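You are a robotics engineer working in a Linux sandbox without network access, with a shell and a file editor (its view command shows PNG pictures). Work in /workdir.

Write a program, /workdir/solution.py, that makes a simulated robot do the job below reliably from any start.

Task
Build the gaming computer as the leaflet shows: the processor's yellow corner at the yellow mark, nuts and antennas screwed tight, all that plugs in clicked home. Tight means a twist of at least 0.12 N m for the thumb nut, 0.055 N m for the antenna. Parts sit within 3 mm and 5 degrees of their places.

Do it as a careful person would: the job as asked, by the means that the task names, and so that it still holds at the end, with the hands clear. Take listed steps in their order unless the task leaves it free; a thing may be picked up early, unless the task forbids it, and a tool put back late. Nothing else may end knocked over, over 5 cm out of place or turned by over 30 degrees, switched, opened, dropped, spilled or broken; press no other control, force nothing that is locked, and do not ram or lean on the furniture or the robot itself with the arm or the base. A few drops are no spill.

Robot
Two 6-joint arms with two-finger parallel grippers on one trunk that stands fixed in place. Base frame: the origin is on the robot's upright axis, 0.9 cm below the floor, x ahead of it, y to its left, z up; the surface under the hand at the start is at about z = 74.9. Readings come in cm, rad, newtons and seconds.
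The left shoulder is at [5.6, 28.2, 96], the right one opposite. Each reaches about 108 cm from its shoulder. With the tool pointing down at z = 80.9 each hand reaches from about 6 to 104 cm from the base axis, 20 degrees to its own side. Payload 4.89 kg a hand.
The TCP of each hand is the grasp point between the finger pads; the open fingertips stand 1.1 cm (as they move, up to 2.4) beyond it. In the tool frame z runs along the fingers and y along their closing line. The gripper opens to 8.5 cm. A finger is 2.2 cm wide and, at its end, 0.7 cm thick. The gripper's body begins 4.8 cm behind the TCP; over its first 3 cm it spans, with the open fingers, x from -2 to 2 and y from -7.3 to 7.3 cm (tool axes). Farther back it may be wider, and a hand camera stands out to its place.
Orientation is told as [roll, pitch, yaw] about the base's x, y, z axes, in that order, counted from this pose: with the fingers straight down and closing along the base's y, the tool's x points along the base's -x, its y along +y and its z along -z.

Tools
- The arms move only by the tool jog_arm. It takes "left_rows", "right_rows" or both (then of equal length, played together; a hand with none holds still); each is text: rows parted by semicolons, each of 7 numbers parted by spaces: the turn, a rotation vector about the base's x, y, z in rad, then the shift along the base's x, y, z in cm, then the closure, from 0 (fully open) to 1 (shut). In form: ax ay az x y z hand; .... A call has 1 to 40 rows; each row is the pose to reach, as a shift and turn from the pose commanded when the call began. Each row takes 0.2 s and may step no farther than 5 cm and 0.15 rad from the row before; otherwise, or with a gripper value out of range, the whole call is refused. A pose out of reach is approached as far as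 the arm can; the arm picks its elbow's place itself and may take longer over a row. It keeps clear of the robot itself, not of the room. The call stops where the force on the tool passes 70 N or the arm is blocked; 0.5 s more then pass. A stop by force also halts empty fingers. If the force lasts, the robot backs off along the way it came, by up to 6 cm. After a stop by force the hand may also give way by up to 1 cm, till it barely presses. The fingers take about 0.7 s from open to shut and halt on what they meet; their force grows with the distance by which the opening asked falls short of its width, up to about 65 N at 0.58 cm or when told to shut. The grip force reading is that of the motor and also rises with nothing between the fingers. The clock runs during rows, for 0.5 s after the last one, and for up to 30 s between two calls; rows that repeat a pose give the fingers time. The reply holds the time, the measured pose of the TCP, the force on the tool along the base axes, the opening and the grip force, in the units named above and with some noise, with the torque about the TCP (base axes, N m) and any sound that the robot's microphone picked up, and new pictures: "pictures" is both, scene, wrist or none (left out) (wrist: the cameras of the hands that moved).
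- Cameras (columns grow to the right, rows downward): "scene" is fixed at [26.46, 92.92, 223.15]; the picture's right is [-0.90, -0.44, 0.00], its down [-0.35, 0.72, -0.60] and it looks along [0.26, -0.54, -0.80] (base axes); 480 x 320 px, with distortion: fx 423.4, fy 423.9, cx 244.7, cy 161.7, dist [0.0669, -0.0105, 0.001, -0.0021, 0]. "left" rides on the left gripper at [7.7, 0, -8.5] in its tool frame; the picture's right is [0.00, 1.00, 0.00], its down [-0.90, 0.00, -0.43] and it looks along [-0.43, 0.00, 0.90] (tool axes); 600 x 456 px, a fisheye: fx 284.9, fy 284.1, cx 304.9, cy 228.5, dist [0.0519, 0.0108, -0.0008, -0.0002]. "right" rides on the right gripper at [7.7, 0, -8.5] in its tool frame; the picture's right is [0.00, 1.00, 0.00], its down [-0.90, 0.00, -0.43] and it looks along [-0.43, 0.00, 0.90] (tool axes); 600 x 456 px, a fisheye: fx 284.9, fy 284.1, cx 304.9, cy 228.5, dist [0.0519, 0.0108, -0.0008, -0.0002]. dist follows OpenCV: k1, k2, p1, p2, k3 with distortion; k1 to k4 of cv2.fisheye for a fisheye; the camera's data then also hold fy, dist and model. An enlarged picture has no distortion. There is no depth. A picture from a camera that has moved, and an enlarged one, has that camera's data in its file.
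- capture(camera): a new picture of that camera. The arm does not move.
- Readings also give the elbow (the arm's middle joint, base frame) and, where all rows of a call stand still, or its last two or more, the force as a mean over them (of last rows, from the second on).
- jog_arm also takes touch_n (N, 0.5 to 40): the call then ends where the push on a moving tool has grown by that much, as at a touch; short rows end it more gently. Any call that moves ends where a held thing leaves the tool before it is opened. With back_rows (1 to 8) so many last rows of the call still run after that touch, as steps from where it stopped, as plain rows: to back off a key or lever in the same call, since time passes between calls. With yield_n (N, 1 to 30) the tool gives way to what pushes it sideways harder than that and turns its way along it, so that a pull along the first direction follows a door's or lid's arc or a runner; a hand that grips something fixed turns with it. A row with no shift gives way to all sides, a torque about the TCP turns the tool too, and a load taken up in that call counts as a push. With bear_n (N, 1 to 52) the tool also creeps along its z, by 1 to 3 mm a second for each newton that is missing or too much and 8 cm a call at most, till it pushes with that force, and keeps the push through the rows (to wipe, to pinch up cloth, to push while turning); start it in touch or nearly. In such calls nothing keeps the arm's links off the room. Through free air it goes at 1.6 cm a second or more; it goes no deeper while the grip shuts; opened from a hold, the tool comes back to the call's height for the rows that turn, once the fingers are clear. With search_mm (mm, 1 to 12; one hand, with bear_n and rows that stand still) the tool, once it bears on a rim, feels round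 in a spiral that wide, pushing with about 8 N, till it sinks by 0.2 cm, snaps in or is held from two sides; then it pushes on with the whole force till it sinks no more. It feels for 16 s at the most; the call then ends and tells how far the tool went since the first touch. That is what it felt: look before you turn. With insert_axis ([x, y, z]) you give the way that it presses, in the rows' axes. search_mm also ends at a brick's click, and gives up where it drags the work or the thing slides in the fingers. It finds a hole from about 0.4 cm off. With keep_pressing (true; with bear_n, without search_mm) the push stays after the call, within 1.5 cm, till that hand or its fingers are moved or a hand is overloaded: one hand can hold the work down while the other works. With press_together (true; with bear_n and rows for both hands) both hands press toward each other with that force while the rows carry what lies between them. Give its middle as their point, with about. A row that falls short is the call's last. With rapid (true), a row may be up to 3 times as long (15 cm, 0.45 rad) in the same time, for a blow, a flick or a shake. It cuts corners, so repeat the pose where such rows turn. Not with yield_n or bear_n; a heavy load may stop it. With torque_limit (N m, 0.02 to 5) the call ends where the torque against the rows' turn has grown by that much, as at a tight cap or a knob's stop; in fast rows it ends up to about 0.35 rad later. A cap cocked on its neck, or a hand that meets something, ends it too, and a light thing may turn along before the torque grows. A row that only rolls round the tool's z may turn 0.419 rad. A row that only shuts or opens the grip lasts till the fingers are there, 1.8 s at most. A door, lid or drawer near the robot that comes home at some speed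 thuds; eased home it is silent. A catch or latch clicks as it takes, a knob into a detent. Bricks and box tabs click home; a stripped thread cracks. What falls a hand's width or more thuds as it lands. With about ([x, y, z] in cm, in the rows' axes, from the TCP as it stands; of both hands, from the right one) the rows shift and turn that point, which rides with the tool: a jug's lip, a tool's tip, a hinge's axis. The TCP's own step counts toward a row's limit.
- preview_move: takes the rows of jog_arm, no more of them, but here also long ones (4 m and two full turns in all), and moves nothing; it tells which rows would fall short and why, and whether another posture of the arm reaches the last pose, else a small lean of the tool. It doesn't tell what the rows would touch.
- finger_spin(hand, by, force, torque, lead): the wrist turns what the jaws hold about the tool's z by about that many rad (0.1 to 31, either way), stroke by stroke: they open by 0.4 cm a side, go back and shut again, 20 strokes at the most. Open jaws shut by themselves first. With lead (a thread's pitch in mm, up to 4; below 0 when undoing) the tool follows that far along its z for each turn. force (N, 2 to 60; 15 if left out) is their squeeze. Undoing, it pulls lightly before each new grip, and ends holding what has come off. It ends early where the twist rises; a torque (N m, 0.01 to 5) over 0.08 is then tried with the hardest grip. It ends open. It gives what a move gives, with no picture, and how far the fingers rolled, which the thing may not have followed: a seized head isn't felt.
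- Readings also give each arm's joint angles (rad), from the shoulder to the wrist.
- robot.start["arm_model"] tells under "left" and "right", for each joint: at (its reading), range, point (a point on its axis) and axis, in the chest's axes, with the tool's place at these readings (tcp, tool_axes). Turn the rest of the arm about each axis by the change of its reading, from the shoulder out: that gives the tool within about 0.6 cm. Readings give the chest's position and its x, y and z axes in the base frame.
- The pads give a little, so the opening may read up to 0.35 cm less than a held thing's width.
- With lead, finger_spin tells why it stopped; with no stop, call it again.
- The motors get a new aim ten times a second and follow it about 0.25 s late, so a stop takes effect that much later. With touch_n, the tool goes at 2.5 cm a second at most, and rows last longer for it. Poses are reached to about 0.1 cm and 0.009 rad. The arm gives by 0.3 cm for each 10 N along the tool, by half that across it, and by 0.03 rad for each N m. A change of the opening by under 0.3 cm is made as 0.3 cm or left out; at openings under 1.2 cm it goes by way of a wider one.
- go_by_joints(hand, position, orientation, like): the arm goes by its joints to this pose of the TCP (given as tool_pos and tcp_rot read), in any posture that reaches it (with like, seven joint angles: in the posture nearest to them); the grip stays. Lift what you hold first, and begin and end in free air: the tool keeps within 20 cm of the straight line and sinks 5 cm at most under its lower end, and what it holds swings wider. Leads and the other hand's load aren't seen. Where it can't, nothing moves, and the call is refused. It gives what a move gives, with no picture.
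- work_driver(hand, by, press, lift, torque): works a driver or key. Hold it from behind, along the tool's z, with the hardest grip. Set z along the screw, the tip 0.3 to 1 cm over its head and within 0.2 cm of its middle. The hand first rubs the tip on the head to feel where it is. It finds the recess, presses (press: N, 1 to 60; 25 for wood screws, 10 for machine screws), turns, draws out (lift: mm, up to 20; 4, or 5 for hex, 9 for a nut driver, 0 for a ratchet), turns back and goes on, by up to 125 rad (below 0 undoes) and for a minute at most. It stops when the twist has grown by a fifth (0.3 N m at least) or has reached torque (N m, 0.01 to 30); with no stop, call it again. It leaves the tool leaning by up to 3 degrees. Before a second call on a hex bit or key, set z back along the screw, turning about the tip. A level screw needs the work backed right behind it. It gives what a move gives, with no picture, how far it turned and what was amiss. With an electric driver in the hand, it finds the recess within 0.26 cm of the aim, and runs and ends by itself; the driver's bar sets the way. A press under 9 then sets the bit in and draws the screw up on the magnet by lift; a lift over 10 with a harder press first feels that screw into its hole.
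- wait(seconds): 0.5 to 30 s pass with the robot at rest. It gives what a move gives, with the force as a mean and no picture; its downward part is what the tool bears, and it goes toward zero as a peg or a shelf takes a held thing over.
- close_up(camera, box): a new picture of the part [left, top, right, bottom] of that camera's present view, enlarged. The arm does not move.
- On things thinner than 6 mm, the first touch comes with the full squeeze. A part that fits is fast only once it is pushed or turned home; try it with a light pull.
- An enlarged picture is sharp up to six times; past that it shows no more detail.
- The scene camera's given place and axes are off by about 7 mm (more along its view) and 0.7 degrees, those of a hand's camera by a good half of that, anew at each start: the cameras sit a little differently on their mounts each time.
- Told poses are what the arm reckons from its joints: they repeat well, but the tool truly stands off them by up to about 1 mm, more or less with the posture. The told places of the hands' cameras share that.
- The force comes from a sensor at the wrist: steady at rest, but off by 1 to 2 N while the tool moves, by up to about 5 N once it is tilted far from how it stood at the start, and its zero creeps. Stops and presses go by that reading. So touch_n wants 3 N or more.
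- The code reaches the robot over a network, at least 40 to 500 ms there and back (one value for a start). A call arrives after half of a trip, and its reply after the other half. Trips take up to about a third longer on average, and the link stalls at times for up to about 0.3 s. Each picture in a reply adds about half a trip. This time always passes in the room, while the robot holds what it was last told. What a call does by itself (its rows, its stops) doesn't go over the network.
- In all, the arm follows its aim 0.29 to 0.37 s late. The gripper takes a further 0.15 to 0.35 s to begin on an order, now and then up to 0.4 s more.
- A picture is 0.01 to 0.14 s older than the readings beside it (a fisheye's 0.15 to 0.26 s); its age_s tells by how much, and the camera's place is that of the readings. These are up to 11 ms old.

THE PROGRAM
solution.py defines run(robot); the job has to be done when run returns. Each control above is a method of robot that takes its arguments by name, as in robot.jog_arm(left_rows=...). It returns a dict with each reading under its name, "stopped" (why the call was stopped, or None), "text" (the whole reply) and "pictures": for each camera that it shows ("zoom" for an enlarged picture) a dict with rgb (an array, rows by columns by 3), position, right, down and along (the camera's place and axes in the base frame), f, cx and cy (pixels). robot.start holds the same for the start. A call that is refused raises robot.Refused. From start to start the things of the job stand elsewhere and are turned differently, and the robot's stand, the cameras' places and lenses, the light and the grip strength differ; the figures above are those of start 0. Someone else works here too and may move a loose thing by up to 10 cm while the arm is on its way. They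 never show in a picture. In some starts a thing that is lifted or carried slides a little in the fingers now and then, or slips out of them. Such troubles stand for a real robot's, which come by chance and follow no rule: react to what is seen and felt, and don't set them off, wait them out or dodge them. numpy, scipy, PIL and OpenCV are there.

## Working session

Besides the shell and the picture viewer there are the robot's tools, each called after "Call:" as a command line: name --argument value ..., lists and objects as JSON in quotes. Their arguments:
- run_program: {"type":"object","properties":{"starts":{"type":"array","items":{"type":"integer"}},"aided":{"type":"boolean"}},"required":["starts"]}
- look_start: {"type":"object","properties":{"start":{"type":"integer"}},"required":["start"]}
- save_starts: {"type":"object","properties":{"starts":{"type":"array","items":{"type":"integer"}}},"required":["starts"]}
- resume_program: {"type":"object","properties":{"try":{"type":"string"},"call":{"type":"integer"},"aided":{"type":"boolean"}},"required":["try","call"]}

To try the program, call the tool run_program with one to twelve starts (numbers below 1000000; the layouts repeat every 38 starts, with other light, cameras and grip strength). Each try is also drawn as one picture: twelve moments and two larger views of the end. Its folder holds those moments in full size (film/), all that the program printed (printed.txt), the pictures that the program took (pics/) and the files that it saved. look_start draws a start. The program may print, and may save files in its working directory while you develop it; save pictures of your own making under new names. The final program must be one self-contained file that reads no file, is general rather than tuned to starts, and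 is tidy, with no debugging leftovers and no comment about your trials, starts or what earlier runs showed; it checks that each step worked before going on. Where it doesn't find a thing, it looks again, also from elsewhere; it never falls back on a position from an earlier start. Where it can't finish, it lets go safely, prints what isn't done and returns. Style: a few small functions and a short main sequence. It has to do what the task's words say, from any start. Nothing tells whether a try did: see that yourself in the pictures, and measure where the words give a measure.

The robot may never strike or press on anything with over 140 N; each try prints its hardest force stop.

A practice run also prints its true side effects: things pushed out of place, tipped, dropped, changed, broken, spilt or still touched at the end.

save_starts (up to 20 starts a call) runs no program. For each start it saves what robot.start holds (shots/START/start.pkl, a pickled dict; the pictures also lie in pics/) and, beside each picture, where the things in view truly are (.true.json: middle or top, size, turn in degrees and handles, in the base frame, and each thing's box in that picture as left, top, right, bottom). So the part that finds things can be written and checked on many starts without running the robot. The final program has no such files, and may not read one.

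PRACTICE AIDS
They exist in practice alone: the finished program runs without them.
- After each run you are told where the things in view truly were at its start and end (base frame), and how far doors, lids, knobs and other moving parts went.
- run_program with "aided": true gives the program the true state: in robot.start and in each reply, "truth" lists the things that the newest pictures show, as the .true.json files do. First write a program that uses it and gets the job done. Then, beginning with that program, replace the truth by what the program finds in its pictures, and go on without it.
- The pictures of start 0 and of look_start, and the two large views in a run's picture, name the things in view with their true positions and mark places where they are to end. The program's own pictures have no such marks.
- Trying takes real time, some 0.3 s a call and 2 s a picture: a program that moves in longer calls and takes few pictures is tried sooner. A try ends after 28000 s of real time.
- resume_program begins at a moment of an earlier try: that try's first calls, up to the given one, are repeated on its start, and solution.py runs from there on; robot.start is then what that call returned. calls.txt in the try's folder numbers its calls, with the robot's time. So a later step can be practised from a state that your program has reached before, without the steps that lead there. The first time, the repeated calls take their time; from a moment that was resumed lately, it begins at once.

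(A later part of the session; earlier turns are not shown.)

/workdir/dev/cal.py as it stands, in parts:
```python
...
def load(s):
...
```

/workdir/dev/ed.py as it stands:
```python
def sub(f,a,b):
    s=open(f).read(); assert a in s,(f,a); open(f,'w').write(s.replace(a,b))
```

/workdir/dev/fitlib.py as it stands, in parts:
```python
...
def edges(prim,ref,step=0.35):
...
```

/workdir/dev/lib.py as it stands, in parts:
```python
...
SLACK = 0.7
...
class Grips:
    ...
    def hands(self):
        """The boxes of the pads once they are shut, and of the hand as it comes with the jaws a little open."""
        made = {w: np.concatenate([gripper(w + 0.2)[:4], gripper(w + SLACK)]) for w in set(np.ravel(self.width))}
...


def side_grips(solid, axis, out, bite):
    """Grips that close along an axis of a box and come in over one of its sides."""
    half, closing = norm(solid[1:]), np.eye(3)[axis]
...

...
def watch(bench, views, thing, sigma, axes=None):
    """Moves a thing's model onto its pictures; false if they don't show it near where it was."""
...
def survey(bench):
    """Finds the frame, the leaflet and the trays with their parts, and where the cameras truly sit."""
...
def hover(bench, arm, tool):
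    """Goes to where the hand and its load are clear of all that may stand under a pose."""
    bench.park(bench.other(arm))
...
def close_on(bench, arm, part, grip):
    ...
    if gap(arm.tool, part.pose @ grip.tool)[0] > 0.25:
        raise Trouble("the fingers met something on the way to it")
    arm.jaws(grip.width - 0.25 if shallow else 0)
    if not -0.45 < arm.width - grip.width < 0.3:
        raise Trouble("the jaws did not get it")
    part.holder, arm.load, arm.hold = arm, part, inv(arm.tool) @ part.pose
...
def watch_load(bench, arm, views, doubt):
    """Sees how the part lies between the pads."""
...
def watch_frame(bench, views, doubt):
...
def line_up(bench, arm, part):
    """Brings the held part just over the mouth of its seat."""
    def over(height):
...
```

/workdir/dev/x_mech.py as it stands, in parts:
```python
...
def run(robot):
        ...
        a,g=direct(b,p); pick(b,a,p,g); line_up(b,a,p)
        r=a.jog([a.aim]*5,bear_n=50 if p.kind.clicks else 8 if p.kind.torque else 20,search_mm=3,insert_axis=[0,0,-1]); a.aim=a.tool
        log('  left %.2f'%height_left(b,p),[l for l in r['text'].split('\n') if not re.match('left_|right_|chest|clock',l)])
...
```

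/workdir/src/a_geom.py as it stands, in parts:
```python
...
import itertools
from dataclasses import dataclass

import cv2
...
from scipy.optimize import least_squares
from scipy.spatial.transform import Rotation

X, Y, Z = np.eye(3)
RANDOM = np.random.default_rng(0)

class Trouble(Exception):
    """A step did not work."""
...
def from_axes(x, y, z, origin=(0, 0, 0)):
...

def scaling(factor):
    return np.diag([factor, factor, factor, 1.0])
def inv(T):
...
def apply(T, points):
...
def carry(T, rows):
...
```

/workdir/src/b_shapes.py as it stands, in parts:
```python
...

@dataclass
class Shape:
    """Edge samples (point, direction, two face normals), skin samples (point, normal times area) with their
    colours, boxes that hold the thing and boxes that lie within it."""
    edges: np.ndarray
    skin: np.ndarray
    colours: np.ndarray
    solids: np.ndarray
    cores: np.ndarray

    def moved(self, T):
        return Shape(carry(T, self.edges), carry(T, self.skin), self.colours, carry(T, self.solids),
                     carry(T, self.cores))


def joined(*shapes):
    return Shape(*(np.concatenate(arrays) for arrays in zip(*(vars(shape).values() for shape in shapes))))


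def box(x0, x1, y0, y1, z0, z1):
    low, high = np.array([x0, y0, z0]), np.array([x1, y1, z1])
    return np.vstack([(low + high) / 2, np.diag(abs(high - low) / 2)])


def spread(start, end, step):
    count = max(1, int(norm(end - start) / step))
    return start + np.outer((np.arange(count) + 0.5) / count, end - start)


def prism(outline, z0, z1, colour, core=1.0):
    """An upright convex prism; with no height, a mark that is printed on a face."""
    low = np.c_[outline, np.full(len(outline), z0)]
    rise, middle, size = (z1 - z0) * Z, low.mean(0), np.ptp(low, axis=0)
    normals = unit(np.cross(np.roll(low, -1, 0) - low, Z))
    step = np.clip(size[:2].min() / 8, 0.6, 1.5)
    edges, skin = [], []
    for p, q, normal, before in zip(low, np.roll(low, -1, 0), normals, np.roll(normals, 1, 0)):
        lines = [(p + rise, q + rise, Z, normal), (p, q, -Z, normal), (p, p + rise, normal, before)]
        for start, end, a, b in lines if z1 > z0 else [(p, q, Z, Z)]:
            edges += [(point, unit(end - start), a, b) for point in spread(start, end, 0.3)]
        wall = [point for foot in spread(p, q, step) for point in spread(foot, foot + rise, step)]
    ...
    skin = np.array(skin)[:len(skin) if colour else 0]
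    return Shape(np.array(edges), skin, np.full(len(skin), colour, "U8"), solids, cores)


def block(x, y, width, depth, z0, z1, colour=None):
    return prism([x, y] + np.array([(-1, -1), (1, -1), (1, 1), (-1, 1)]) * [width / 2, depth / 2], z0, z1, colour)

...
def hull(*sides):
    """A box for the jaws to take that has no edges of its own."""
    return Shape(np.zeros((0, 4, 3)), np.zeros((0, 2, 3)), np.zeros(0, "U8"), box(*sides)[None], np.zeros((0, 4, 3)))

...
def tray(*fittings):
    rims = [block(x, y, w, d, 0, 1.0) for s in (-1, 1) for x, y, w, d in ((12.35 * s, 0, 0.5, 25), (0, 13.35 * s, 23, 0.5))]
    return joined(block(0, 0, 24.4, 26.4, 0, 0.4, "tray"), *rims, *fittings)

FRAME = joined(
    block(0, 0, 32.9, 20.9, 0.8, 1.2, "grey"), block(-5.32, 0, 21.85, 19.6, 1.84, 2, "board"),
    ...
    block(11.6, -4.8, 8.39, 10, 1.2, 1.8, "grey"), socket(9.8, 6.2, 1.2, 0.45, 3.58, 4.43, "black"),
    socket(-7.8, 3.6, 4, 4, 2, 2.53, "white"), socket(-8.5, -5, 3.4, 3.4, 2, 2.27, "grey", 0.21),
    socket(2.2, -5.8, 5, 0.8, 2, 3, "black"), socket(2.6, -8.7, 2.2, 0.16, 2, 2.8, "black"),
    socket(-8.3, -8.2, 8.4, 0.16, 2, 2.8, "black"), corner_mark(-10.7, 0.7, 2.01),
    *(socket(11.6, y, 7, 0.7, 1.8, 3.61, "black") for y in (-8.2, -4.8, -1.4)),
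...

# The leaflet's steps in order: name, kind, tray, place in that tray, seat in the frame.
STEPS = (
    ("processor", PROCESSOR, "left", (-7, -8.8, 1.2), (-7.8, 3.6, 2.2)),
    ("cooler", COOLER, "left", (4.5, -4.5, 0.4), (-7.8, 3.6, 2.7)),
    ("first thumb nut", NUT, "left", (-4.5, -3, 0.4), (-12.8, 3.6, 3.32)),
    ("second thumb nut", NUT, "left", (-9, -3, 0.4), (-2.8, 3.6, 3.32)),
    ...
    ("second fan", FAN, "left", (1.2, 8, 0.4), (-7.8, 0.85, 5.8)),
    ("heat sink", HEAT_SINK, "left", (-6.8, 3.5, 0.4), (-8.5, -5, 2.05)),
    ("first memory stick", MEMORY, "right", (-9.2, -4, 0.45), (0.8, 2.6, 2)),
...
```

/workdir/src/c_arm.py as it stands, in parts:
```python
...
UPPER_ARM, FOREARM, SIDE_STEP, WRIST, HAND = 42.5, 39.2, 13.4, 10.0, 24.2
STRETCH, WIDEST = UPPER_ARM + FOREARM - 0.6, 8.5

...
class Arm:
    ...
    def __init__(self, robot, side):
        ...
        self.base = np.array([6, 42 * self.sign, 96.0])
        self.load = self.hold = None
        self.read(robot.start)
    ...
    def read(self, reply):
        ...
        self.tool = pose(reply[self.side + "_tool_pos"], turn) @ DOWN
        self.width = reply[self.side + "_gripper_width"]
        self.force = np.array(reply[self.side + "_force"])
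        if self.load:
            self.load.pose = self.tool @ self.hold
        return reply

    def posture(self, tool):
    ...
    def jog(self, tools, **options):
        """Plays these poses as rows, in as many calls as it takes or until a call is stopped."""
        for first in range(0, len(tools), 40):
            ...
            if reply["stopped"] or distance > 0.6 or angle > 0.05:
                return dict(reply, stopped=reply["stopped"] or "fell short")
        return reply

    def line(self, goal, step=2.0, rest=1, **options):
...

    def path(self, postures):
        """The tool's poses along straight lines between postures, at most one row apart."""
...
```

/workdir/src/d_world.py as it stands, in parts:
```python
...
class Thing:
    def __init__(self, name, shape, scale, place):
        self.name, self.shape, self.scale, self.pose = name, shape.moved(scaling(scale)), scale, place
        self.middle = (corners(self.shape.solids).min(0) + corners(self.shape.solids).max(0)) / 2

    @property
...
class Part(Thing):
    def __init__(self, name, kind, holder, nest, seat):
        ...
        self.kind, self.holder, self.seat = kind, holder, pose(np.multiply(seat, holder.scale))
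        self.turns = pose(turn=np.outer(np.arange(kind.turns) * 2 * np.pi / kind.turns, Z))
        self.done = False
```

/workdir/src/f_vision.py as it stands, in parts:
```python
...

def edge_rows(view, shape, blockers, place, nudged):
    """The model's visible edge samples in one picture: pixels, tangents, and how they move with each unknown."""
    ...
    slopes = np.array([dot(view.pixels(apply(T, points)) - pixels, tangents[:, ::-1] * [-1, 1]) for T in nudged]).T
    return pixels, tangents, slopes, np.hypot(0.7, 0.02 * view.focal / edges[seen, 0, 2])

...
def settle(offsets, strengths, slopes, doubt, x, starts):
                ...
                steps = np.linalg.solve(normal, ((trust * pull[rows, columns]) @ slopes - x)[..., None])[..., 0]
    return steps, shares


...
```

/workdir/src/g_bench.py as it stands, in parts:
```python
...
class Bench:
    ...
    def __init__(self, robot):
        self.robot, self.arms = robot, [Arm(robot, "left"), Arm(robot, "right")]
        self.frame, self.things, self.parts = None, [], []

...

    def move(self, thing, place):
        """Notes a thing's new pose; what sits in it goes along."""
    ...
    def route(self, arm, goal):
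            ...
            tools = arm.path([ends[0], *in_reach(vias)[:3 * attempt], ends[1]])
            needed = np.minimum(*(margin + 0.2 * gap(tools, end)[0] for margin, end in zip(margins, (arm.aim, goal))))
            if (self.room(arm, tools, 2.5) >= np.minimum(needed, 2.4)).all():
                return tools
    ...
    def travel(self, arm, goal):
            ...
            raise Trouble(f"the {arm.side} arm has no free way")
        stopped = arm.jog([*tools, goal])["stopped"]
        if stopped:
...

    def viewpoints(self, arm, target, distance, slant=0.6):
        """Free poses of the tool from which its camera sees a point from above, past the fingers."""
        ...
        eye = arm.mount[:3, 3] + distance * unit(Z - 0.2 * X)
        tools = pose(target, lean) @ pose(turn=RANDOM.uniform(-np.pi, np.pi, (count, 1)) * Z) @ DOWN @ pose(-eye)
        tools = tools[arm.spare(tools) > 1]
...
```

View /workdir/dev/m.png

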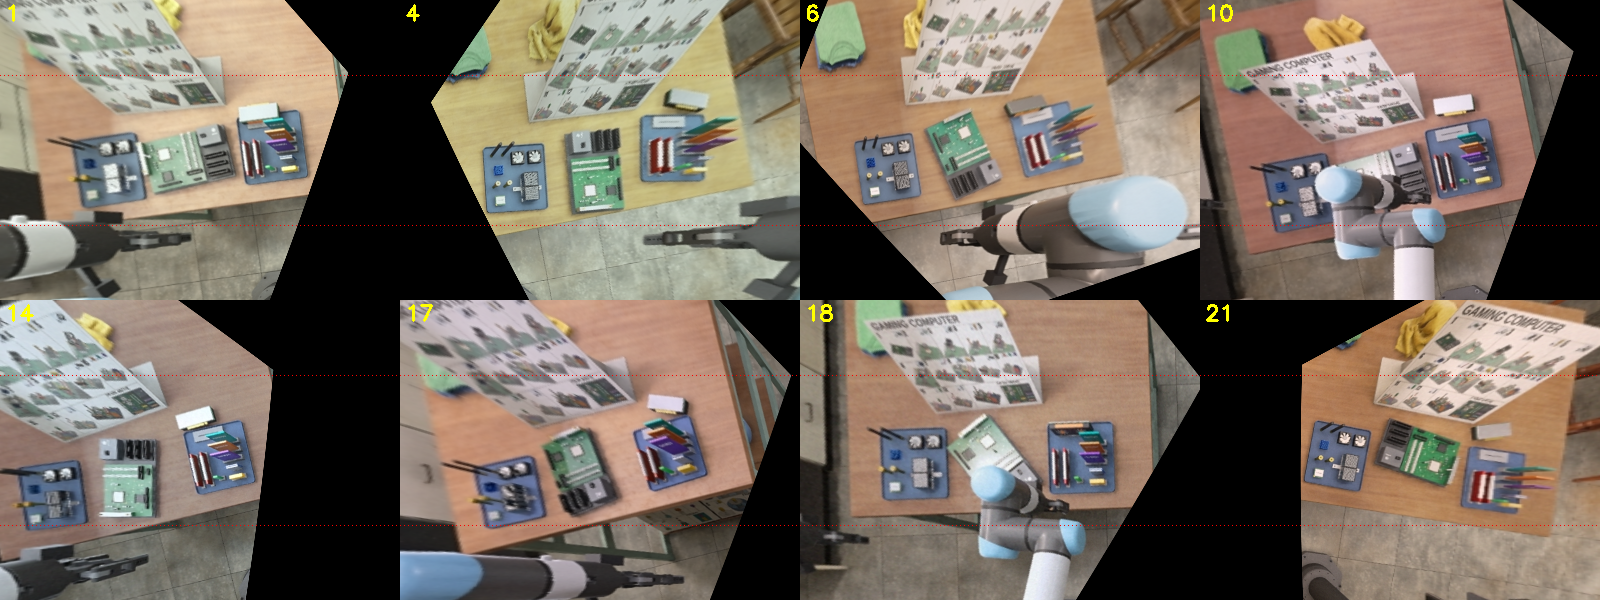

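```bash
cd /workdir; python - <<'E'
import sys; sys.path.insert(0,'dev')
from ed import sub
f='src/b_shapes.py'
sub(f,'''    """Edge samples (point, direction, two face normals), skin samples (point, normal times area) with their
    colours, boxes that hold the thing and boxes that lie within it."""
    edges: np.ndarray
''','''    """Edge samples (point, direction, two face normals) with their radii, skin samples (point, normal times area)
    with their colours, boxes that hold the thing and boxes that lie within it."""
    edges: np.ndarray
    radii: np.ndarray
''')
sub(f,"Shape(carry(T, self.edges), carry(T, self.skin)","Shape(carry(T, self.edges), self.radii, carry(T, self.skin)")
sub(f,"def prism(outline, z0, z1, colour, core=1.0):","def prism(outline, z0, z1, colour, core=1.0, radius=0.0):")
sub(f,"Shape(np.array(edges), skin,","Shape(np.array(edges), np.full(len(edges), radius), skin,")
sub(f,'''def block(x, y, width, depth, z0, z1, colour=None):
    return prism([x, y] + np.array([(-1, -1), (1, -1), (1, 1), (-1, 1)]) * [width / 2, depth / 2], z0, z1, colour)''',
'''def block(x, y, width, depth, z0, z1, colour=None, radius=0.0):
    outline = [x, y] + np.array([(-1, -1), (1, -1), (1, 1), (-1, 1)]) * [width / 2, depth / 2]
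    return prism(outline, z0, z1, colour, radius=radius)''')
sub(f,"    return Shape(np.zeros((0, 4, 3)), np.zeros((0, 2, 3)), np.zeros(0, \"U8\"), box(*sides)[None], np.zeros((0, 4, 3)))","    return Shape(NOTHING, np.zeros(0), NOTHING[:, :2], np.zeros(0, \"U8\"), box(*sides)[None], NOTHING)")
sub('src/a_geom.py',"RANDOM = ","NOTHING = np.zeros((0, 4, 3))\nRANDOM = ")
sub('src/a_geom.py',"import dataclass\n","import dataclass, replace\n")
sub('src/a_geom.py',"from scipy.spatial.transform","from scipy.spatial import ConvexHull\nfrom scipy.spatial.transform")
sub('src/a_geom.py','''def scaling(''','''def yawed(angles):
    return pose(turn=np.multiply.outer(angles, Z))


def scaling(''')
sub(f,'''    rims = [block(x, y, w, d, 0, 1.0) for s in (-1, 1) for x, y, w, d in ((12.35 * s, 0, 0.5, 25), (0, 13.35 * s, 23, 0.5))]''',
'''    rims = [block(*side, 0, 1.0) for s in (-1, 1) for side in ((12.35 * s, 0, 0.5, 25), (0, 13.35 * s, 23, 0.5))]''')
sub(f,"socket(-8.5, -5, 3.4, 3.4, 2, 2.27, \"grey\", 0.21),\n","socket(-8.5, -5, 3.4, 3.4, 2, 2.27, \"grey\", 0.21),\n    POWER_BUTTON,\n")
sub(f,"FRAME = joined(","POWER_BUTTON = hull(13.2, 14.9, 6.7, 8.4, 3.5, 4.3)\nFRAME = joined(")
s=open(f).read()
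a,b=s.index('@dataclass\nclass Kind'),s.index("# The leaflet's steps")
s=s[:a]+'''@dataclass
class Kind:
    """A sort of part, upright with the origin under its middle.

    grips: which of its boxes the jaws take to mount it, along which axis, how deep from its top, and at what cost.
    mouth: how high over home it meets its seat. rests: how high it may stay once it has gone in by a light push.
    turns: in how many ways it fits. torque: the twist that counts as tight.
    mistaken: the axis of a half turn after which it looks much the same but doesn't fit."""
    shape: Shape
    grips: tuple
    mouth: float
    rests: float
    turns: int = 1
    clicks: bool = True
    torque: float = 0
    mistaken: tuple = (0, 0, 0)


PROCESSOR = Kind(
    joined(block(0, 0, 3.56, 2.98, 0.17, 0.5, "white", 0.08), block(0, 0, 4, 4, 0, 0.17, "board"),
           corner_mark(-1.95, -1.95, 0.18)),
    ((0, 1, 0.3, 0),), 0.3, 0.25, clicks=False)
COOLER = Kind(
    joined(block(0, 0, 5.5, 11, 0.6, 3.1, "grey"), block(0, 0, 4, 4, 0, 0.6, "orange"),
           block(0, 0, 11.57, 1.55, 0.32, 0.62, "white"), *(rod(x, 0, 0.6, 0.62, 0.62) for x in (-5, 5)),
           *(block(0, y, 4, 0.12, 3.1, 3.1) for y in 0.33 * (np.arange(1, 33) - 16.5)),
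           *(block(x, 0, 0.2, 11, 3.1, 3.49, "black") for x in (-2.65, 2.65)),
           *(block(0, y, 5.5, d, 3.1, 3.49, "black") for y, d in ((-5.4, 0.2), (0, 0.4), (5.4, 0.2)))),
    ((0, 0, 1.5, 0),), 1.6, 0.3, turns=2, clicks=False)
NUT = Kind(
    joined(rod(0, 0, 1.88, 3, 4.4, "gold"), rod(0, 0, 1.1, 0, 3, "gold"), rod(0, 0, 0.46, 4.4, 4.4)),
    ((0, 0, 1.2, 0),), 1.2, 0.6, turns=24, clicks=False, torque=0.12)
FAN = Kind(
    joined(block(0, 0, 5, 5, 0, 1.5, "black"), rod(0, 0, 4.74, 1.5, 1.5, "white")),
    ((0, 0, 0.9, 0), (0, 1, 0.9, 0)), 0.4, 0.3, turns=4, mistaken=(1, 0, 0))
HEAT_SINK = Kind(
    joined(hull(-1.7, 1.7, -1.7, 1.7, 0, 1.5), block(0, 0, 3.4, 3.4, 0, 0.3, "blue"),
           *(block(0, 0.4 * n, 3.37, 0.11, 0.3, 1.5, "blue") for n in range(-4, 5))),
    ((0, 0, 1.0, 0), (0, 1, 1.0, 1)), 0.4, 0.3, turns=2)
MEMORY = Kind(
    joined(block(0, 0, 0.62, 13.25, 0.66, 3.68, "red"), block(0, 0, 0.73, 10, 3.12, 3.9, "white"),
           block(0, -2.81, 0.13, 7.71, 0, 0.66, "yellow"), block(0, 4.01, 0.13, 5.31, 0, 0.66, "yellow")),
    ((0, 0, 1.3, 0),), 0.54, 0.35, mistaken=(0, 0, 1))
SOUND_CARD = Kind(
    joined(block(0, 0, 5.4, 0.15, 0.83, 5, "blue"), block(0, 0, 4.6, 1.04, 0.83, 4.59, "white"),
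           block(0, 0, 2.2, 0.16, 0, 0.83, "yellow")),
    ((1, 1, 1.6, 0), (0, 0, 2.2, 1)), 0.79, 0.55, turns=2)
POWER_MODULE = Kind(
    joined(block(0, 0, 5.3, 1.4, 1.08, 3.4, "yellow", 0.12), block(0, 0, 5, 0.8, 0, 1.08, "yellow")),
    ((0, 0, 1.9, 0), (0, 1, 1.9, 0.5)), 0.99, 0.6, turns=2)
GRAPHICS_CARD = Kind(
    joined(hull(-7.5, 7.5, -1.9, 0.39, 0.83, 6.8), hull(-4.2, 4.2, -1.9, 0.39, 0, 6.8),
           block(0, 0, 15, 0.16, 0.85, 6.8, "board"), block(0, -0.99, 14.45, 1.82, 1, 6.55, "black"),
           block(0, 0.235, 14.4, 0.31, 0.85, 6.6, "white"), block(0, -1, 10, 1.2, 6.55, 6.68, "orange"),
           block(-3.69, 0, 1.02, 0.16, 0, 0.85, "yellow"), block(0.66, 0, 7.08, 0.16, 0, 0.85, "yellow"),
           *(rod(x, 3.78, size, 1.9, 1.9, colour).moved(STANDING)
             for x in (-3.6, 3.6) for size, colour in ((5.04, "grey"), (1.63, "orange")))),
    ((0, 1, 2.4, 0),), 0.79, 0.5)
FLASH_KEY = Kind(
    joined(block(0, 0, 1.8, 0.87, 1.08, 4.95, "green", 0.25), block(0, 0, 1.2, 0.45, 0, 1.08, "yellow")),
    ((0, 0, 2.2, 0), (0, 1, 2.2, 0.5)), 0.87, 0.62, turns=2)
ANTENNA = Kind(
    joined(rod(0, 0, 1.26, 1.13, 8.3, "black"), rod(0, 0, 1.3, 0, 1.13, "gold"), hull(-0.3, 0.3, -0.3, 0.3, 8.3, 8.7)),
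    ((0, 0, 2.2, 0),), 1.0, 0.6, turns=24, clicks=False, torque=0.055)


def drive(colour):
    return Kind(block(0, 0, 7, 0.7, 0, 10, colour, 0.1), ((0, 0, 2.6, 0), (0, 1, 2.6, 1)), 1.82, 1.4, turns=2)


'''+s[b:]
for x,y in (("3.6, 2.2))","3.6, 2.3))"),("3.6, 2.7))","3.6, 2.8))"),("3.6, 3.32))","3.6, 3.4))"),(", 5.8))",", 5.95))"),("-5, 2.05))","-5, 2.25))")): assert x in s; s=s.replace(x,y)
open(f,'w').write(s)

f='src/f_vision.py'
sub(f,'''    return pixels, tangents, slopes, np.hypot(0.7, 0.02 * view.focal / edges[seen, 0, 2])''',
'''    doubt = np.hypot(0.7, 0.02 * view.focal / edges[seen, 0, 2])
    return view.pixels(rounded_off(edges[seen], shape.radii[seen], facing.all(1))), tangents, slopes, doubt''')
sub(f,'''def edge_rows(''','''def rounded_off(edges, radii, creases):
    """Where edge samples, given in a camera's axes, appear when the edges are rounded."""
    corner, aside = unit(edges[:, 2:]).sum(1), unit(np.cross(edges[:, 0], edges[:, 1]))
    outward = np.where(creases[:, None], unit(corner), aside * np.sign(dot(aside, corner))[:, None])
    return edges[:, 0] + radii[:, None] * (outward - corner)


def edge_rows(''')
sub(f,"    return steps, shares\n","    return steps, near[rows, columns] ** 3 @ weights\n")

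f='src/c_arm.py'
sub(f,"self.load = self.hold = None","self.load = self.hold = self.grip = None\n        self.clicks = 0")
sub(f,'''        self.width = reply[self.side + "_gripper_width"]
        self.force = np.array(reply[self.side + "_force"])
        if self.load:
            self.load.pose = self.tool @ self.hold
        return reply
''','''        self.width, self.squeeze = reply[self.side + "_gripper_width"], reply[self.side + "_finger_force"]
        self.force, self.torque = np.array([reply[self.side + "_force"], reply[self.side + "_wrist_torque"]])
        self.clicks += "snap" in str(reply.get("heard"))
        if self.load:
            self.load.pose = self.tool @ self.hold
            if not self.holds(self.grip):
                self.load.holder = self.load = None
                self.aim = self.tool
                raise Trouble("it slipped out of the fingers")
        return reply

    def holds(self, grip):
        return self.squeeze > 5 and max(grip.width - 0.6, 0.3) < self.width < grip.width + 0.4

    def twist(self, point):
        """The torque on the tool about the upright through a point."""
        return (self.torque + np.cross(self.tool[:3, 3] - point, self.force) / 100)[2]
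''')
sub(f,'''until a call is stopped."""''','''until a call is stopped; returns why, if so."""''')
sub(f,'''                return dict(reply, stopped=reply["stopped"] or "fell short")
        return reply
''','''                return reply["stopped"] or "it fell short"
        return None
''')
sub(f,'''    def path(self''','''    def press(self, force, **options):
        self.jog([self.aim] * 6, bear_n=force, insert_axis=[0, 0, -1], **options)
        self.aim = self.tool

    def let_go(self, holder):
        self.load.holder, self.load = holder, None
        self.jaws(self.width + SLACK)

    def path(self''')
sub(f,"STRETCH, WIDEST = UPPER_ARM + FOREARM - 0.6, 8.5","STRETCH, WIDEST, SLACK = UPPER_ARM + FOREARM - 0.6, 8.5, 0.7")

f='src/d_world.py'
sub(f,'''        self.turns = pose(turn=np.outer(np.arange(kind.turns) * 2 * np.pi / kind.turns, Z))
        self.done = False''','''        self.turns = yawed(np.arange(kind.turns) * 2 * np.pi / kind.turns)
        self.lost, self.fast = kind is GRAPHICS_CARD, False''')
sub(f,'''        self.middle = (corners(self.shape.solids).min(0) + corners(self.shape.solids).max(0)) / 2
''','''        self.size = np.ptp(corners(self.shape.solids), axis=0)
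        self.middle = corners(self.shape.solids).min(0) + self.size / 2
''')

f='src/g_bench.py'
sub(f,'''    def move(self, thing, place):''','''    def ground(self, points, *but):
        """The height of the highest known surface at each of these points."""
        solids = self.obstacles(*but)
        offsets = (points[:, None] - solids[:, 0]) * [1, 1, 0]
        under = (abs(dot(offsets[:, :, None], solids[:, 1:])) <= dot(solids[:, 1:], solids[:, 1:])).all(2)
        return (under * (solids[:, 0, 2] + abs(solids[:, 1:, 2]).sum(1))).max(1)

    def inland(self, points, beyond=0):
        """How far points lie within the stretch of table that the frame and the trays, and so much behind, take up."""
        outline = np.vstack([corners(self.frame.solids)] + [corners(tray.solids) + depth * tray.pose[:3, 1]
                                                            for tray in self.trays for depth in (0, beyond)])
        sides = ConvexHull(outline[:, :2]).equations
        return -(points[..., :2] @ sides[:, :2].T + sides[:, 2]).max(-1)

    def offset(self, part):
        """How far a part is from its seat: sideways, upward and in angle."""
        local = inv(self.frame.pose @ part.seat) @ part.pose
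        angle = np.arccos(min(local[2, 2], 1)) if part.kind.torque else gap(local, part.turns)[1].min()
        return norm(local[:2, 3]), local[2, 3], angle

    def seated(self, part):
        sideways, upward, angle = self.offset(part)
        return sideways < 0.27 and upward < part.kind.rests + 0.1 and angle < (0.05 if part.size[2] < 1 else 0.09)

    def move(self, thing, place):''')
sub(f,"self.frame, self.things, self.parts = None, [], []","self.frame, self.trays, self.parts, self.things = None, [], [], []")
sub(f,'''            needed = np.minimum(*(margin + 0.2 * gap(tools, end)[0] for margin, end in zip(margins, (arm.aim, goal))))
''','''            needed = np.minimum(*(margin + 0.3 * norm((tools - end)[:, :2, 3]) + 3 * gap(tools, end)[1]
                                  for margin, end in zip(margins, (arm.aim, goal))))
''')
sub(f,'''        stopped = arm.jog([*tools, goal])["stopped"]''','''        stopped = arm.jog([*tools, goal])''')
sub(f,"pose(turn=RANDOM.uniform(-np.pi, np.pi, (count, 1)) * Z)","yawed(RANDOM.uniform(-np.pi, np.pi, count))")
sub(f,"def viewpoints(self, arm, target, distance, slant=0.6):","def viewpoints(self, arm, target, distance, slant):")
E
cat > src/e_plan.py <<'E'
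# ------------------------------------------------------------------------------------------------------- grips

TILTS = np.radians(np.arange(-67.5, 68, 7.5))


@dataclass
class Grips:
    """Ways to hold a part: the tool's pose in the part's axes, the width between the jaws, how deep they take it,
    what the grip costs, and whether the part can be mounted so."""
    tool: np.ndarray
    width: np.ndarray
    bite: np.ndarray
    cost: np.ndarray
    mounts: np.ndarray

    def __getitem__(self, which):
        return Grips(*(values[which] for values in vars(self).values()))

    def __len__(self):
        return len(self.cost)

    def some(self, count):
        """A mixed choice that favours the cheap ones."""
        return self[np.argsort(self.cost + 8 * RANDOM.random(len(self)))[:count]]

    def hands(self):
        """The boxes of the pads once they are shut, and of the hand as it comes with the jaws a little open."""
        made = {w: np.concatenate([gripper(w + 0.2)[:4], gripper(w + SLACK)]) for w in set(self.width)}
        return np.array([made[w] for w in self.width])


def side_grips(solid, axis, out, bite, extra, mounts):
    """Grips that close along an axis of a box and come in over one of its sides."""
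    half, closing = norm(solid[1:]), np.eye(3)[axis]
    sideways, width = np.cross(closing, out), 2 * half[axis]
    room = max(half @ abs(sideways) - 1.2, 0)
    count = int(room / 1.4 + 0.3)
    for offset, tilt, sign in itertools.product(np.arange(-count, count + 1) * room / max(count, 1), TILTS, (1, -1)):
        along = np.sin(tilt) * sideways - np.cos(tilt) * out
        height = half @ abs(out) - bite + 0.5 + 0.6 * (np.cos(tilt) + abs(np.sin(tilt)))
        origin = solid[0] + offset * sideways + height * out + (1.1 - fingertip(width)) * along
        cost = (3 * tilt ** 2 + 1.2 * abs(tilt) / max(bite, 0.3) + 0.25 * offset ** 2) * (1 if mounts else 0.15)
        tool = from_axes(np.cross(sign * closing, along), sign * closing, along, origin)
        yield tool, width, bite, cost + extra, mounts and abs(tilt) < 1.1


@functools.lru_cache(None)
def grips_of(part):
    mounting = {(index, axis): (bite * part.scale, cost) for index, axis, bite, cost in part.kind.grips}
    rows, boxes = [], enumerate(part.shape.solids[:2])
    for (index, solid), axis, out in itertools.product(boxes, range(3), (X, Y, Z, -X, -Y, -Z)):
        size = 2 * norm(solid[1:])
        if out[2] > 0 and (index, axis) in mounting:
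            rows += side_grips(solid, axis, out, *mounting[index, axis], True)
        elif out[axis] == 0 and 0.4 < size[axis] < WIDEST - SLACK:
            for bite in {np.clip(size @ abs(out) - 0.25, 0.35, most) for most in (1.0, 2.0)}:
                rows += side_grips(solid, axis, out, bite, 1 / bite + 0.5 / np.delete(size, axis).min(), False)
    grips = Grips(*map(np.array, zip(*rows)))
    return grips[clearance(carry(grips.tool, grips.hands()), part.shape.cores, 0.1) > -0.02]


@functools.lru_cache(None)
def pokes():
    """The shut fingertips with their lowest point at the origin, turned and tilted in every way."""
    rows = [(turn @ tool, *rest) for tool, *rest in side_grips(box(0, 0, 0, 0, 1, 1), 0, Z, 1, 0, True)
            for turn in yawed(np.arange(12) * np.pi / 12)]
    return Grips(*map(np.array, zip(*rows)))


def from_above(tools):
    return (tools[..., 2, 2] < -0.3) & (abs(tools[..., 2, 1]) < 0.5)


def grip_costs(arm, grips, places, obstacles):
    """What each grip costs with the part at each of these places; infinite where it can't be."""
    hands, costs = grips.hands(), np.full((len(places), len(grips)), np.inf)
    tools = places[:, None] @ grips.tool
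    place, grip = np.nonzero(from_above(tools))
    if len(grip):
        tools = tools[place, grip]
        spare = np.minimum(arm.spare(tools), arm.spare(pose(3 * Z) @ tools))
        place, grip, tools, spare = (values[spare > 0] for values in (place, grip, tools, spare))
    if len(grip):
        solids = arm.solids(tools, hands[grip])
        room = np.minimum(clearance(solids[:, :10], obstacles, 0.6), clearance(solids[:, 10:], obstacles, 0.9) - 0.2)
        roll = np.maximum(abs(arm.posture(tools)[:, 5]) - 1.5, 0)
        cost = grips.cost[grip] + 0.15 * np.maximum(3 - spare, 0) ** 2 + 6 * (0.6 - room) ** 3 + 0.1 * roll ** 2
        costs[place, grip] = np.where(room > 0.08, cost, np.inf)
    return costs


def cheapest(grips, costs):
    """The grips that can be at one of the places, each at its lowest cost."""
    return replace(grips, cost=costs.min(0))[np.isfinite(costs.min(0))]


E
cat > src/i_moves.py <<'E'
# ---------------------------------------------------------------------------------------------------- planning

@dataclass
class Move:
    """What an arm does next with a part: the grip that it takes, if any, a skill and where that leads."""
    cost: float
    arm: Arm
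    grip: Grips
    skill: callable
    goal: tuple


def first_grips(bench, part, arm, grips):
    """The grips by which an arm can take a part where it is, or the one by which it holds it."""
    if part.holder in bench.arms:
        return replace(arm.grip, cost=np.float64(0))[None] if part.holder is arm else grips[:0]
    turns = part.turns if part.kind.torque else part.turns[:1]
    costs = grip_costs(arm, grips, part.pose @ turns, bench.obstacles(part))
    return cheapest(replace(grips, tool=turns[costs.argmin(0)] @ grips.tool), costs)


def seat_costs(bench, part, arm, grips):
    """What the grips cost at the seat, for each turn in which the part fits; the leaflet's turn is preferred."""
    seats = pose(0.2 * Z) @ bench.frame.pose @ part.seat @ part.turns
    costs = grip_costs(arm, grips, seats, bench.obstacles(part)) + np.where(grips.mounts, 0, np.inf)
    costs[1:] += 0 if part.kind.torque else 3
    return costs


def mountings(bench, part, starts):
    for arm, grips in starts.items():
        costs = seat_costs(bench, part, arm, grips)
        if np.isfinite(costs).any():
            turn, grip = np.unravel_index(costs.argmin(), costs.shape)
            yield Move(costs.min(), arm, grips[grip], mount, (part.turns[turn],))


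def free_places(bench, part):
    """Poses in which a part could stand on the table or on the floor of a tray."""
    points = bench.frame.pose[:3, 3] + RANDOM.uniform(-1, 1, (1500, 3)) * [25, 45, 0]
    points[:, 2] = bench.ground(points, part)
    points = points[(bench.inland(points) > 2) & (points[:, 2] < bench.frame.pose[2, 3] + 0.6)]
    places = pose(points) @ yawed(RANDOM.uniform(-np.pi, np.pi, len(points)))
    x, y, _ = part.size / 2 + 1
    return places[clearance(carry(places, box(-x, x, -y, y, 0.2, 12)[None]), bench.obstacles(part), 0.2) > 0.1][:150]


def relays(bench, part, starts, ends):
    """Setting a part down on its foot where it can be taken anew for mounting."""
    foot = part.shape.solids[part.shape.solids[:, 0, 2].argmin()]
    places = free_places(bench, part)
    if len(places) and 2 * norm(foot[1:3]).min() > 0.12 * part.size[2]:
        obstacles = bench.obstacles(part)
        onward = np.hstack([grip_costs(arm, grips.some(60), places, obstacles) for arm, grips in ends.items()])
        for arm, grips in starts.items():
            grips = grips.some(60)
            costs = grip_costs(arm, grips, places, obstacles) + onward.min(1, initial=np.inf)[:, None] + 3
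            if np.isfinite(costs).any():
                place, grip = np.unravel_index(costs.argmin(), costs.shape)
                yield Move(costs.min(), arm, grips[grip], set_down, (places[place],))


def passing_costs(givers, takers):
    """What it costs to pass a part from each giver's grip to each taker's; infinite where the hands would meet."""
    def swept(grips):
        return np.concatenate([carry(grips.tool @ pose(-back * Z), grips.hands()[:, 4:]) for back in (0, 5)], 1)

    if not len(givers) or not len(takers):
        return np.full((1, len(givers)), np.inf)
    hands = swept(givers)
    room = np.array([clearance(hands, hand, 3) for hand in swept(takers)])
    return np.where(room > 0.7, takers.cost[:, None] + givers.cost + 4 + 0.7 * (3 - room) ** 2, np.inf)


def meeting(bench, part, giver, given, taken):
    """A pose of the part over the table at which both hands can hold it with ease; None if there is none."""
    arms, count = (giver, bench.other(giver)), 8000
    points = RANDOM.uniform([62, -20, 14], [86, 20, 28], (count, 3)) + bench.frame.pose[2, 3] * Z
    places = pose(points, Rotation.random(count, RANDOM).as_rotvec()) @ pose(-part.middle)
    strain = 0.02 * points[:, 2] + 0.2 * np.maximum(7 - bench.inland(points), 0)
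    for arm, grip in zip(arms, (given, taken)):
        strain += (arm.posture(places @ grip.tool)[:, 3:] - [0.6, 0, 0]) ** 2 @ [1, 1.5, 0.08]
        strain[arm.spare(places @ grip.tool) < 5] = np.inf
    places = places[np.argsort(strain)[:min(np.isfinite(strain).sum(), 80)]]
    for place in places:
        a, b = (arm.solids(place @ grip.tool @ pose([0 * Z, -7 * Z]), gripper(grip.width + SLACK))
                for arm, grip in zip(arms, (given, taken)))
        links = np.minimum(clearance(a[:, -4:], b[0], 4), clearance(b[:, -4:], a[0], 4))
        if links.min() >= 4 and clearance(np.concatenate([a, b]), bench.obstacles(part), 3).min() >= 3:
            return place
    return None


def handovers(bench, part, starts, ends):
    """Passing a part to the other hand, which mounts it or passes it back."""
    takers = {arm: grips.some(40) for arm, grips in ends.items()}
    for _ in range(3):
        for arm, grips in starts.items():
            givers, taken = grips.some(60), takers[bench.other(arm)]
            costs = passing_costs(givers, taken)
            for index in np.argsort(costs, axis=None)[:min(np.isfinite(costs).sum(), 4)]:
                taker, giver = np.unravel_index(index, costs.shape)
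                place = meeting(bench, part, arm, givers[giver], taken[taker])
                if place is not None:
                    yield Move(costs[taker, giver], arm, givers[giver], hand_over, (taken[taker], place))
                    break
        between = grips_of(part).some(120)
        takers = {arm: cheapest(between, passing_costs(between, takers[bench.other(arm)].some(12))).some(30)
                  for arm in bench.arms}


def slides(part, place):
    """How a part that rests at a place would slide under pushes at its rim: its poses, and the fingertips' points."""
    middle, points = apply(place, part.middle), corners(carry(place, part.shape.solids))
    outline = points[ConvexHull(points[:, :2]).vertices]
    outline[:, 2] = middle[2] = max(middle[2] + 0.1, points[:, 2].max() - 2)
    spread_squared, shares = dot(outline - middle, outline - middle).max() * 0.9, np.linspace(0, 1, 7)[:, None]
    for start, end in zip(outline, np.roll(outline, -1, 0)):
        inward, length = unit(np.cross(Z, end - start)), norm(end - start)
        contacts = np.linspace(0.8, length - 0.8, int(length / 3) + 2) if length > 2.5 else ()
        for along, slant, distance in itertools.product(contacts, (-0.3, 0, 0.3), (1, 2.2, 3.5)):
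            contact, force = start + along * unit(end - start), apply(yawed(slant), inward)
            rate = np.cross(contact - middle, force)[2] / spread_squared + 1e-6
            motion = about(middle + np.cross(Z, force) / rate, shares * np.r_[0 * Z, rate * distance * Z])
            tips = carry(motion, np.array([[contact - 0.8 * inward]]))[:, 0, 0]
            yield motion @ place, np.vstack([contact - 2.2 * inward, tips])


def reach_left(arms, grips, places):
    """How much reach the best of the grips leaves at each place."""
    tools = (places[:, None] @ grips.tool).reshape(-1, 4, 4)
    return np.max([arm.spare(pose(3 * Z) @ tools).reshape(len(places), -1).max(1) for arm in arms], 0)


def pushing(bench, part, places, tips):
    """The move that pushes a part through these poses; None if there is no room or reach for it."""
    obstacles = bench.obstacles(part)
    room = clearance(carry(places[::3], part.shape.solids), obstacles[1:], 0.4)
    if room[1:].min() < min(room[0], 0.2) - 0.15 or bench.inland(apply(places[-1], part.middle), 30) < 2:
        return None
    for arm in bench.arms:
        grips = pokes()[(arm.spare(pose(tips[0] + 3 * Z) @ pokes().tool) > 0)]
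        grips = cheapest(grips, grip_costs(arm, grips, pose(tips[-1:]), obstacles))
        beside = np.concatenate([obstacles, carry(places[0], part.shape.solids)])
        grips = cheapest(grips, grip_costs(arm, grips, pose(tips[:1]), beside))
        grips = cheapest(grips, grip_costs(arm, grips, pose(tips[4:5]), obstacles))
        if len(grips):
            return Move(0, arm, None, push, (pose(tips) @ grips.tool[grips.cost.argmin()], places[-1]))
    return None


def pushes(bench, part):
    """The first of a few pushes along the table after which a hand can take the part."""
    grips = grips_of(part)[from_above(part.pose @ grips_of(part).tool)]
    steep = grips[(part.pose @ grips.tool)[:, 2, 2] > -0.75].some(150)
    beam = [(part.pose, None)]
    for _ in range(6):
        tries = [(places, tips, first) for place, first in beam for places, tips in slides(part, place)]
        if not tries:
            return
        gains, beam = reach_left(bench.arms, steep, np.array([places[-1] for places, _, _ in tries])), []
        for places, tips, first in (tries[index] for index in np.argsort(-gains)):
            if len(beam) < 10 and all(np.dot(gap(places[-1], other), (1, 7)) > 1.5 for other, _ in beam):
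                move = pushing(bench, part, places, tips)
                if move:
                    beam.append((places[-1], first or move))
        for place, first in beam:
            if any(np.isfinite(grip_costs(arm, grips, place[None], bench.obstacles(part))).any() for arm in bench.arms):
                yield first
                return


def next_move(bench, part):
    """The first move of the cheapest way to bring a part into its seat."""
    grips = grips_of(part)
    mounting = grips[grips.mounts]
    moves = list(mountings(bench, part, {arm: first_grips(bench, part, arm, mounting) for arm in bench.arms}))
    if not any(move.cost < 7 for move in moves):
        starts = {arm: first_grips(bench, part, arm, grips) for arm in bench.arms}
        ends = {arm: cheapest(mounting, seat_costs(bench, part, arm, mounting)) for arm in bench.arms}
        moves += [*relays(bench, part, starts, ends)]
        if not any(move.cost < 9 for move in moves):
            moves += [*handovers(bench, part, starts, ends)]
    if not moves and part.holder not in bench.arms:
        moves = list(pushes(bench, part))
    if not moves:
        raise Trouble("no way to take it to its seat was found")
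    return min(moves, key=lambda move: move.cost)


E
cat > src/j_skills.py <<'E'
# ------------------------------------------------------------------------------------------------------ skills

def hover(bench, arm, tool):
    """Goes to where the hand and its load are clear of all that may stand under a pose."""
    bench.park(bench.other(arm))
    low = corners(carry(tool @ arm.hold, arm.load.shape.solids) if arm.load else carry(tool, gripper(arm.opening)))
    bench.travel(arm, arm.above(tool, max(bench.frame.pose[2, 3] + 12 - low[:, 2].min(), 7)))


def approach(bench, arm, part, grip):
    """Looks at a part twice on the way to just above a grip; returns the way from the grip to there."""
    arm.opening = grip.width + SLACK
    hover(bench, arm, part.pose @ grip.tool)
    tilt = 0.002 if part.holder else 0.02
    views = [bench.look(arm, corners(part.solids), 2)]
    watch(bench, views, part, [0.2, 0.2, 0.03, tilt, tilt, 0.02])
    tool = part.pose @ grip.tool
    up = unit(Z - tool[:3, 1] * tool[2, 1])
    depth = corners(part.solids)[:, 2].max() - corners(carry(tool, gripper(arm.opening)[:4]))[:, 2].min()
    bench.travel(arm, arm.above(pose(depth * up) @ tool, 2))
    views.append(bench.look(arm, corners(part.solids)))
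    watch(bench, views, part, [0.08, 0.08, 0.08, tilt, tilt, 0.01])
    if part.kind is PROCESSOR:
        check_corner(views, part)
    arm.line(pose((depth + 0.4) * up) @ part.pose @ grip.tool)
    return (depth + 0.4) * up


def enter(arm, part, grip):
    """Goes from just outside a grip into it; where the bite is small, until the fingertips touch."""
    goal, shallow = part.pose @ grip.tool, grip.bite < 0.5
    arm.line(goal @ pose(0.2 * shallow * Z), step=0.1 if shallow else 0.4, touch_n=4)
    if gap(arm.tool, goal)[0] > 0.3:
        raise Trouble("the fingers met something on the way to it")


def close_on(arm, part, grip):
    enter(arm, part, grip)
    arm.jaws(grip.width - 0.25 if grip.bite < 0.5 else 0)
    if not arm.holds(grip):
        arm.jaws(grip.width + SLACK)
        raise Trouble("the jaws did not get it")
    part.holder, arm.load, arm.grip, arm.hold = arm, part, grip, inv(arm.tool) @ part.pose
    arm.hold[1, 3] -= apply(arm.hold, grip.tool[:3, 3])[1]


def pick(bench, arm, part, grip):
    approach(bench, arm, part, grip)
    try:
        close_on(arm, part, grip)
    finally:
        arm.shift(3 * Z, step=0.6)


def set_down(bench, arm, part, place):
    hover(bench, arm, place @ inv(arm.hold))
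    watch_load(bench, arm, bench.look(arm, corners(part.solids), 2), 0.1)
    bench.travel(arm, pose(Z) @ place @ inv(arm.hold))
    arm.shift(-1.3 * Z, step=0.1, touch_n=4)
    if (part.pose - place)[2, 3] > 0.35:
        arm.shift(2 * Z)
        raise Trouble("something lies where it was to be set down")
    arm.let_go(None)
    arm.shift(3 * Z, step=0.8)


def hand_over(bench, giver, part, grip, place):
    taker = bench.other(giver)
    taker.opening = grip.width + SLACK
    bench.park(taker)
    bench.travel(giver, place @ inv(giver.hold))
    watch_load(bench, giver, bench.look(giver, corners(part.solids), 2), 0.15)
    bench.travel(taker, part.pose @ grip.tool @ pose(-7 * Z))
    watch(bench, [bench.look(taker, corners(part.solids))], part, [0.15, 0.15, 0.15, 0.01, 0.01, 0.01])
    outside = part.pose @ grip.tool @ pose(-6 * Z)
    taker.line(outside)
    try:
        close_on(taker, part, grip)
    except Trouble:
        taker.line(outside)
        raise
    giver.let_go(taker)
    giver.line(giver.aim @ pose(-7 * Z), step=1)


def push(bench, arm, part, tools, place):
    arm.opening = 0
    hover(bench, arm, tools[0])
    before = part.pose
    watch(bench, [bench.look(arm, corners(part.solids), 2)], part, [0.2, 0.2, 0, 0, 0, 0.02])
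    tools = part.pose @ inv(before) @ tools
    bench.travel(arm, pose(3 * Z) @ tools[0])
    blocked = arm.line(tools[0], step=0.4, touch_n=4) or arm.jog(tools[1:], touch_n=7)
    part.pose, part.holder, part.lost = part.pose if blocked else place, None, True
    arm.shift(0.6 * unit((tools[-2] - tools[-1])[:3, 3]))
    arm.line(arm.above(arm.aim, 4))


def line_up(bench, arm, part, turn):
    """Brings the held part just over the mouth of its seat."""
    def over(height):
        return pose((part.kind.mouth + height) * Z) @ bench.frame.pose @ part.seat @ turn @ inv(arm.hold)

    hover(bench, arm, over(0))
    view = bench.look(arm, np.vstack([corners(bench.frame.solids), corners(part.solids)]))
    watch_frame(bench, view, 0.25)
    watch_load(bench, arm, view, 0.1)
    bench.travel(arm, arm.above(over(0), 1.5))
    view = bench.look(arm, corners(part.solids), 2.5)
    watch_frame(bench, view, 0.06)
    watch_load(bench, arm, view, 0.06)
    arm.line(over(0.4), rest=2)


def mount(bench, arm, part, turn):
    """Puts the held part into its seat, and pushes it home if the grip allows."""
    line_up(bench, arm, part, turn)
    clicks, kind = arm.clicks, part.kind
    for force, options in ((8, {}), (15, {}), (10, {"search_mm": 3})):
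        arm.press(force, **options)
        if arm.clicks > clicks or bench.offset(part)[1] < kind.rests:
            break
    else:
        arm.shift(2.5 * Z, step=0.6)
        bench.move(part, part.pose @ about(part.middle, np.r_[0, 0, 0, np.pi * np.array(kind.mistaken)] * part.strayed))
        raise Trouble("it does not go into its seat")
    for force in (25, 38, 52):
        if kind.clicks and arm.clicks == clicks and bench.offset(part)[1] > -0.4:
            arm.press(force)
    part.fast = kind.clicks and arm.clicks > clicks
    arm.let_go(bench.frame)
    part.pose = bench.frame.pose @ part.seat @ turn
    inspect(bench, arm, part)


def inspect(bench, arm, part):
    """Lifts the hand off a part and sees whether that is in its seat."""
    depth = corners(part.solids)[:, 2].max() - corners(arm.body[:4])[:, 2].min()
    arm.shift((max(depth, 0) + 0.6) * Z, step=0.8)
    arm.line(arm.above(arm.aim, 1.5))
    view = bench.look(arm, corners(part.solids), 3)
    watch_frame(bench, view, 0.2)
    watch(bench, [view], part, [0.08, 0.08, 0.2, 0.025, 0.025, 0.015])
    if not bench.seated(part):
        raise Trouble("it does not sit right")
    if not part.kind.clicks and not part.kind.torque:
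        part.fast = True


def press_home(bench, part):
    """Presses on a part that stands in its seat with the shut fingertips until it clicks."""
    def top():
        return bench.frame.pose @ part.seat @ pose(part.size[2] * Z)

    costs = {arm: grip_costs(arm, pokes(), top()[None], bench.obstacles(part))[0] for arm in bench.arms}
    arm = min(costs, key=lambda each: costs[each].min())
    if np.isinf(costs[arm].min()):
        raise Trouble("no finger reaches its top")
    tool, clicks, arm.opening = pokes().tool[costs[arm].argmin()], arm.clicks, 0
    hover(bench, arm, top() @ tool)
    watch_frame(bench, bench.look(arm, corners(bench.frame.solids)), 0.2)
    bench.travel(arm, pose(Z) @ top() @ tool)
    for force in (20, 36, 52, 52):
        if arm.clicks == clicks:
            arm.press(force)
    part.fast = arm.clicks > clicks
    inspect(bench, arm, part)
    if not part.fast:
        raise Trouble("it did not click")


def widest_sweep(bench, part):
    """The arm, the first grip and the angle of the best clockwise stroke about a part on its stud."""
    grips, options = grips_of(part)[grips_of(part).mounts], []
    for arm in bench.arms:
        costs = worst = grip_costs(arm, grips, part.pose @ part.turns, bench.obstacles(part))
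        for steps in range(1, 14):
            worst = np.maximum(worst, np.roll(costs, steps, 0))
            turn, grip = np.unravel_index(worst.argmin(), worst.shape)
            first = replace(grips[grip], tool=part.turns[turn] @ grips.tool[grip])
            options.append((worst.min() + 25 / steps, arm, first, steps * 2 * np.pi / len(part.turns)))
    cost, *sweep = min(options, key=lambda option: option[0])
    if np.isinf(cost):
        raise Trouble("no hand has the room to turn it")
    return sweep


def stroke(arm, part, grip, tools, squeeze):
    """Turns a part through one stroke and opens the jaws; returns the twist with which it held against them."""
    arm.jaws(grip.width - squeeze)
    if not arm.holds(grip):
        raise Trouble("the jaws did not get it")
    arm.jog(pose(-0.08 * Z) @ np.array([*tools[1:], tools[-1], tools[-1]]))
    held = arm.twist(part.pose[:3, 3])
    arm.jaws(grip.width + SLACK)
    return held - arm.twist(part.pose[:3, 3])


def screw_tight(bench, part):
    """Turns a part on its stud until it is tight. The pads squeeze lightly, so that they slip before harm is done."""
    part.pose = pose(0.15 * Z) @ bench.frame.pose @ part.seat
    arm, grip, sweep = widest_sweep(bench, part)
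    approach(bench, arm, part, grip)
    tools, squeeze = part.pose @ yawed(np.linspace(0, -sweep, int(sweep / 0.12) + 2)) @ grip.tool, 0.15
    try:
        enter(arm, part, grip)
        for _ in range(int(70 / sweep)):
            twist = stroke(arm, part, grip, tools, squeeze)
            part.fast = twist > 1.3 * part.kind.torque + 0.02
            if part.fast:
                return
            squeeze += 0.08 * (twist > 0.05)
            arm.line(tools[-1], rest=0) if gap(arm.aim, tools[-1])[1] > 0.02 else None
            arm.jog([*tools[-2::-1], tools[0]])
        raise Trouble("it does not get tight")
    finally:
        arm.opening = grip.width + SLACK
        inspect(bench, arm, part)


E
cat > src/k_main.py <<'E'
# --------------------------------------------------------------------------------------------------------- job

def advance(bench, part):
    """Takes a part one move nearer to being fast in its seat."""
    if part.lost:
        locate(bench, part)
    elif part.holder is bench.frame and part.kind.torque:
        screw_tight(bench, part)
    elif part.holder is bench.frame and part.kind.clicks:
        press_home(bench, part)
    else:
        move = next_move(bench, part)
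        if move.grip is not None and part.holder is not move.arm:
            pick(bench, move.arm, part, move.grip)
        move.skill(bench, move.arm, part, *move.goal)


def install(bench, part):
    for _ in range(40):
        try:
            advance(bench, part)
        except (Trouble, bench.robot.Refused) as trouble:
            print(f"{part.name}: {trouble}")
            part.lost = part.holder not in bench.arms
        if part.fast:
            return
    raise Trouble(f"the {part.name} could not be mounted")


def clear_hands(bench):
    for arm in bench.arms:
        try:
            if arm.load:
                arm.shift(-30 * Z, step=0.5, touch_n=4)
                arm.let_go(None)
                arm.shift(4 * Z)
            bench.park(arm)
        except (Trouble, bench.robot.Refused) as trouble:
            print(f"Clearing the {arm.side} hand: {trouble}")


def run(robot):
    bench = Bench(robot)
    try:
        survey(bench)
        for part in bench.parts:
            install(bench, part)
        print("The computer is built.")
    except (Trouble, robot.Refused) as trouble:
        mounted = [part.name for part in bench.parts if part.fast]
        print(f"Stopped: {trouble}. Not done:", ", ".join(step[0] for step in STEPS if step[0] not in mounted))
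    clear_hands(bench)
E
```

```text
(no output)
```

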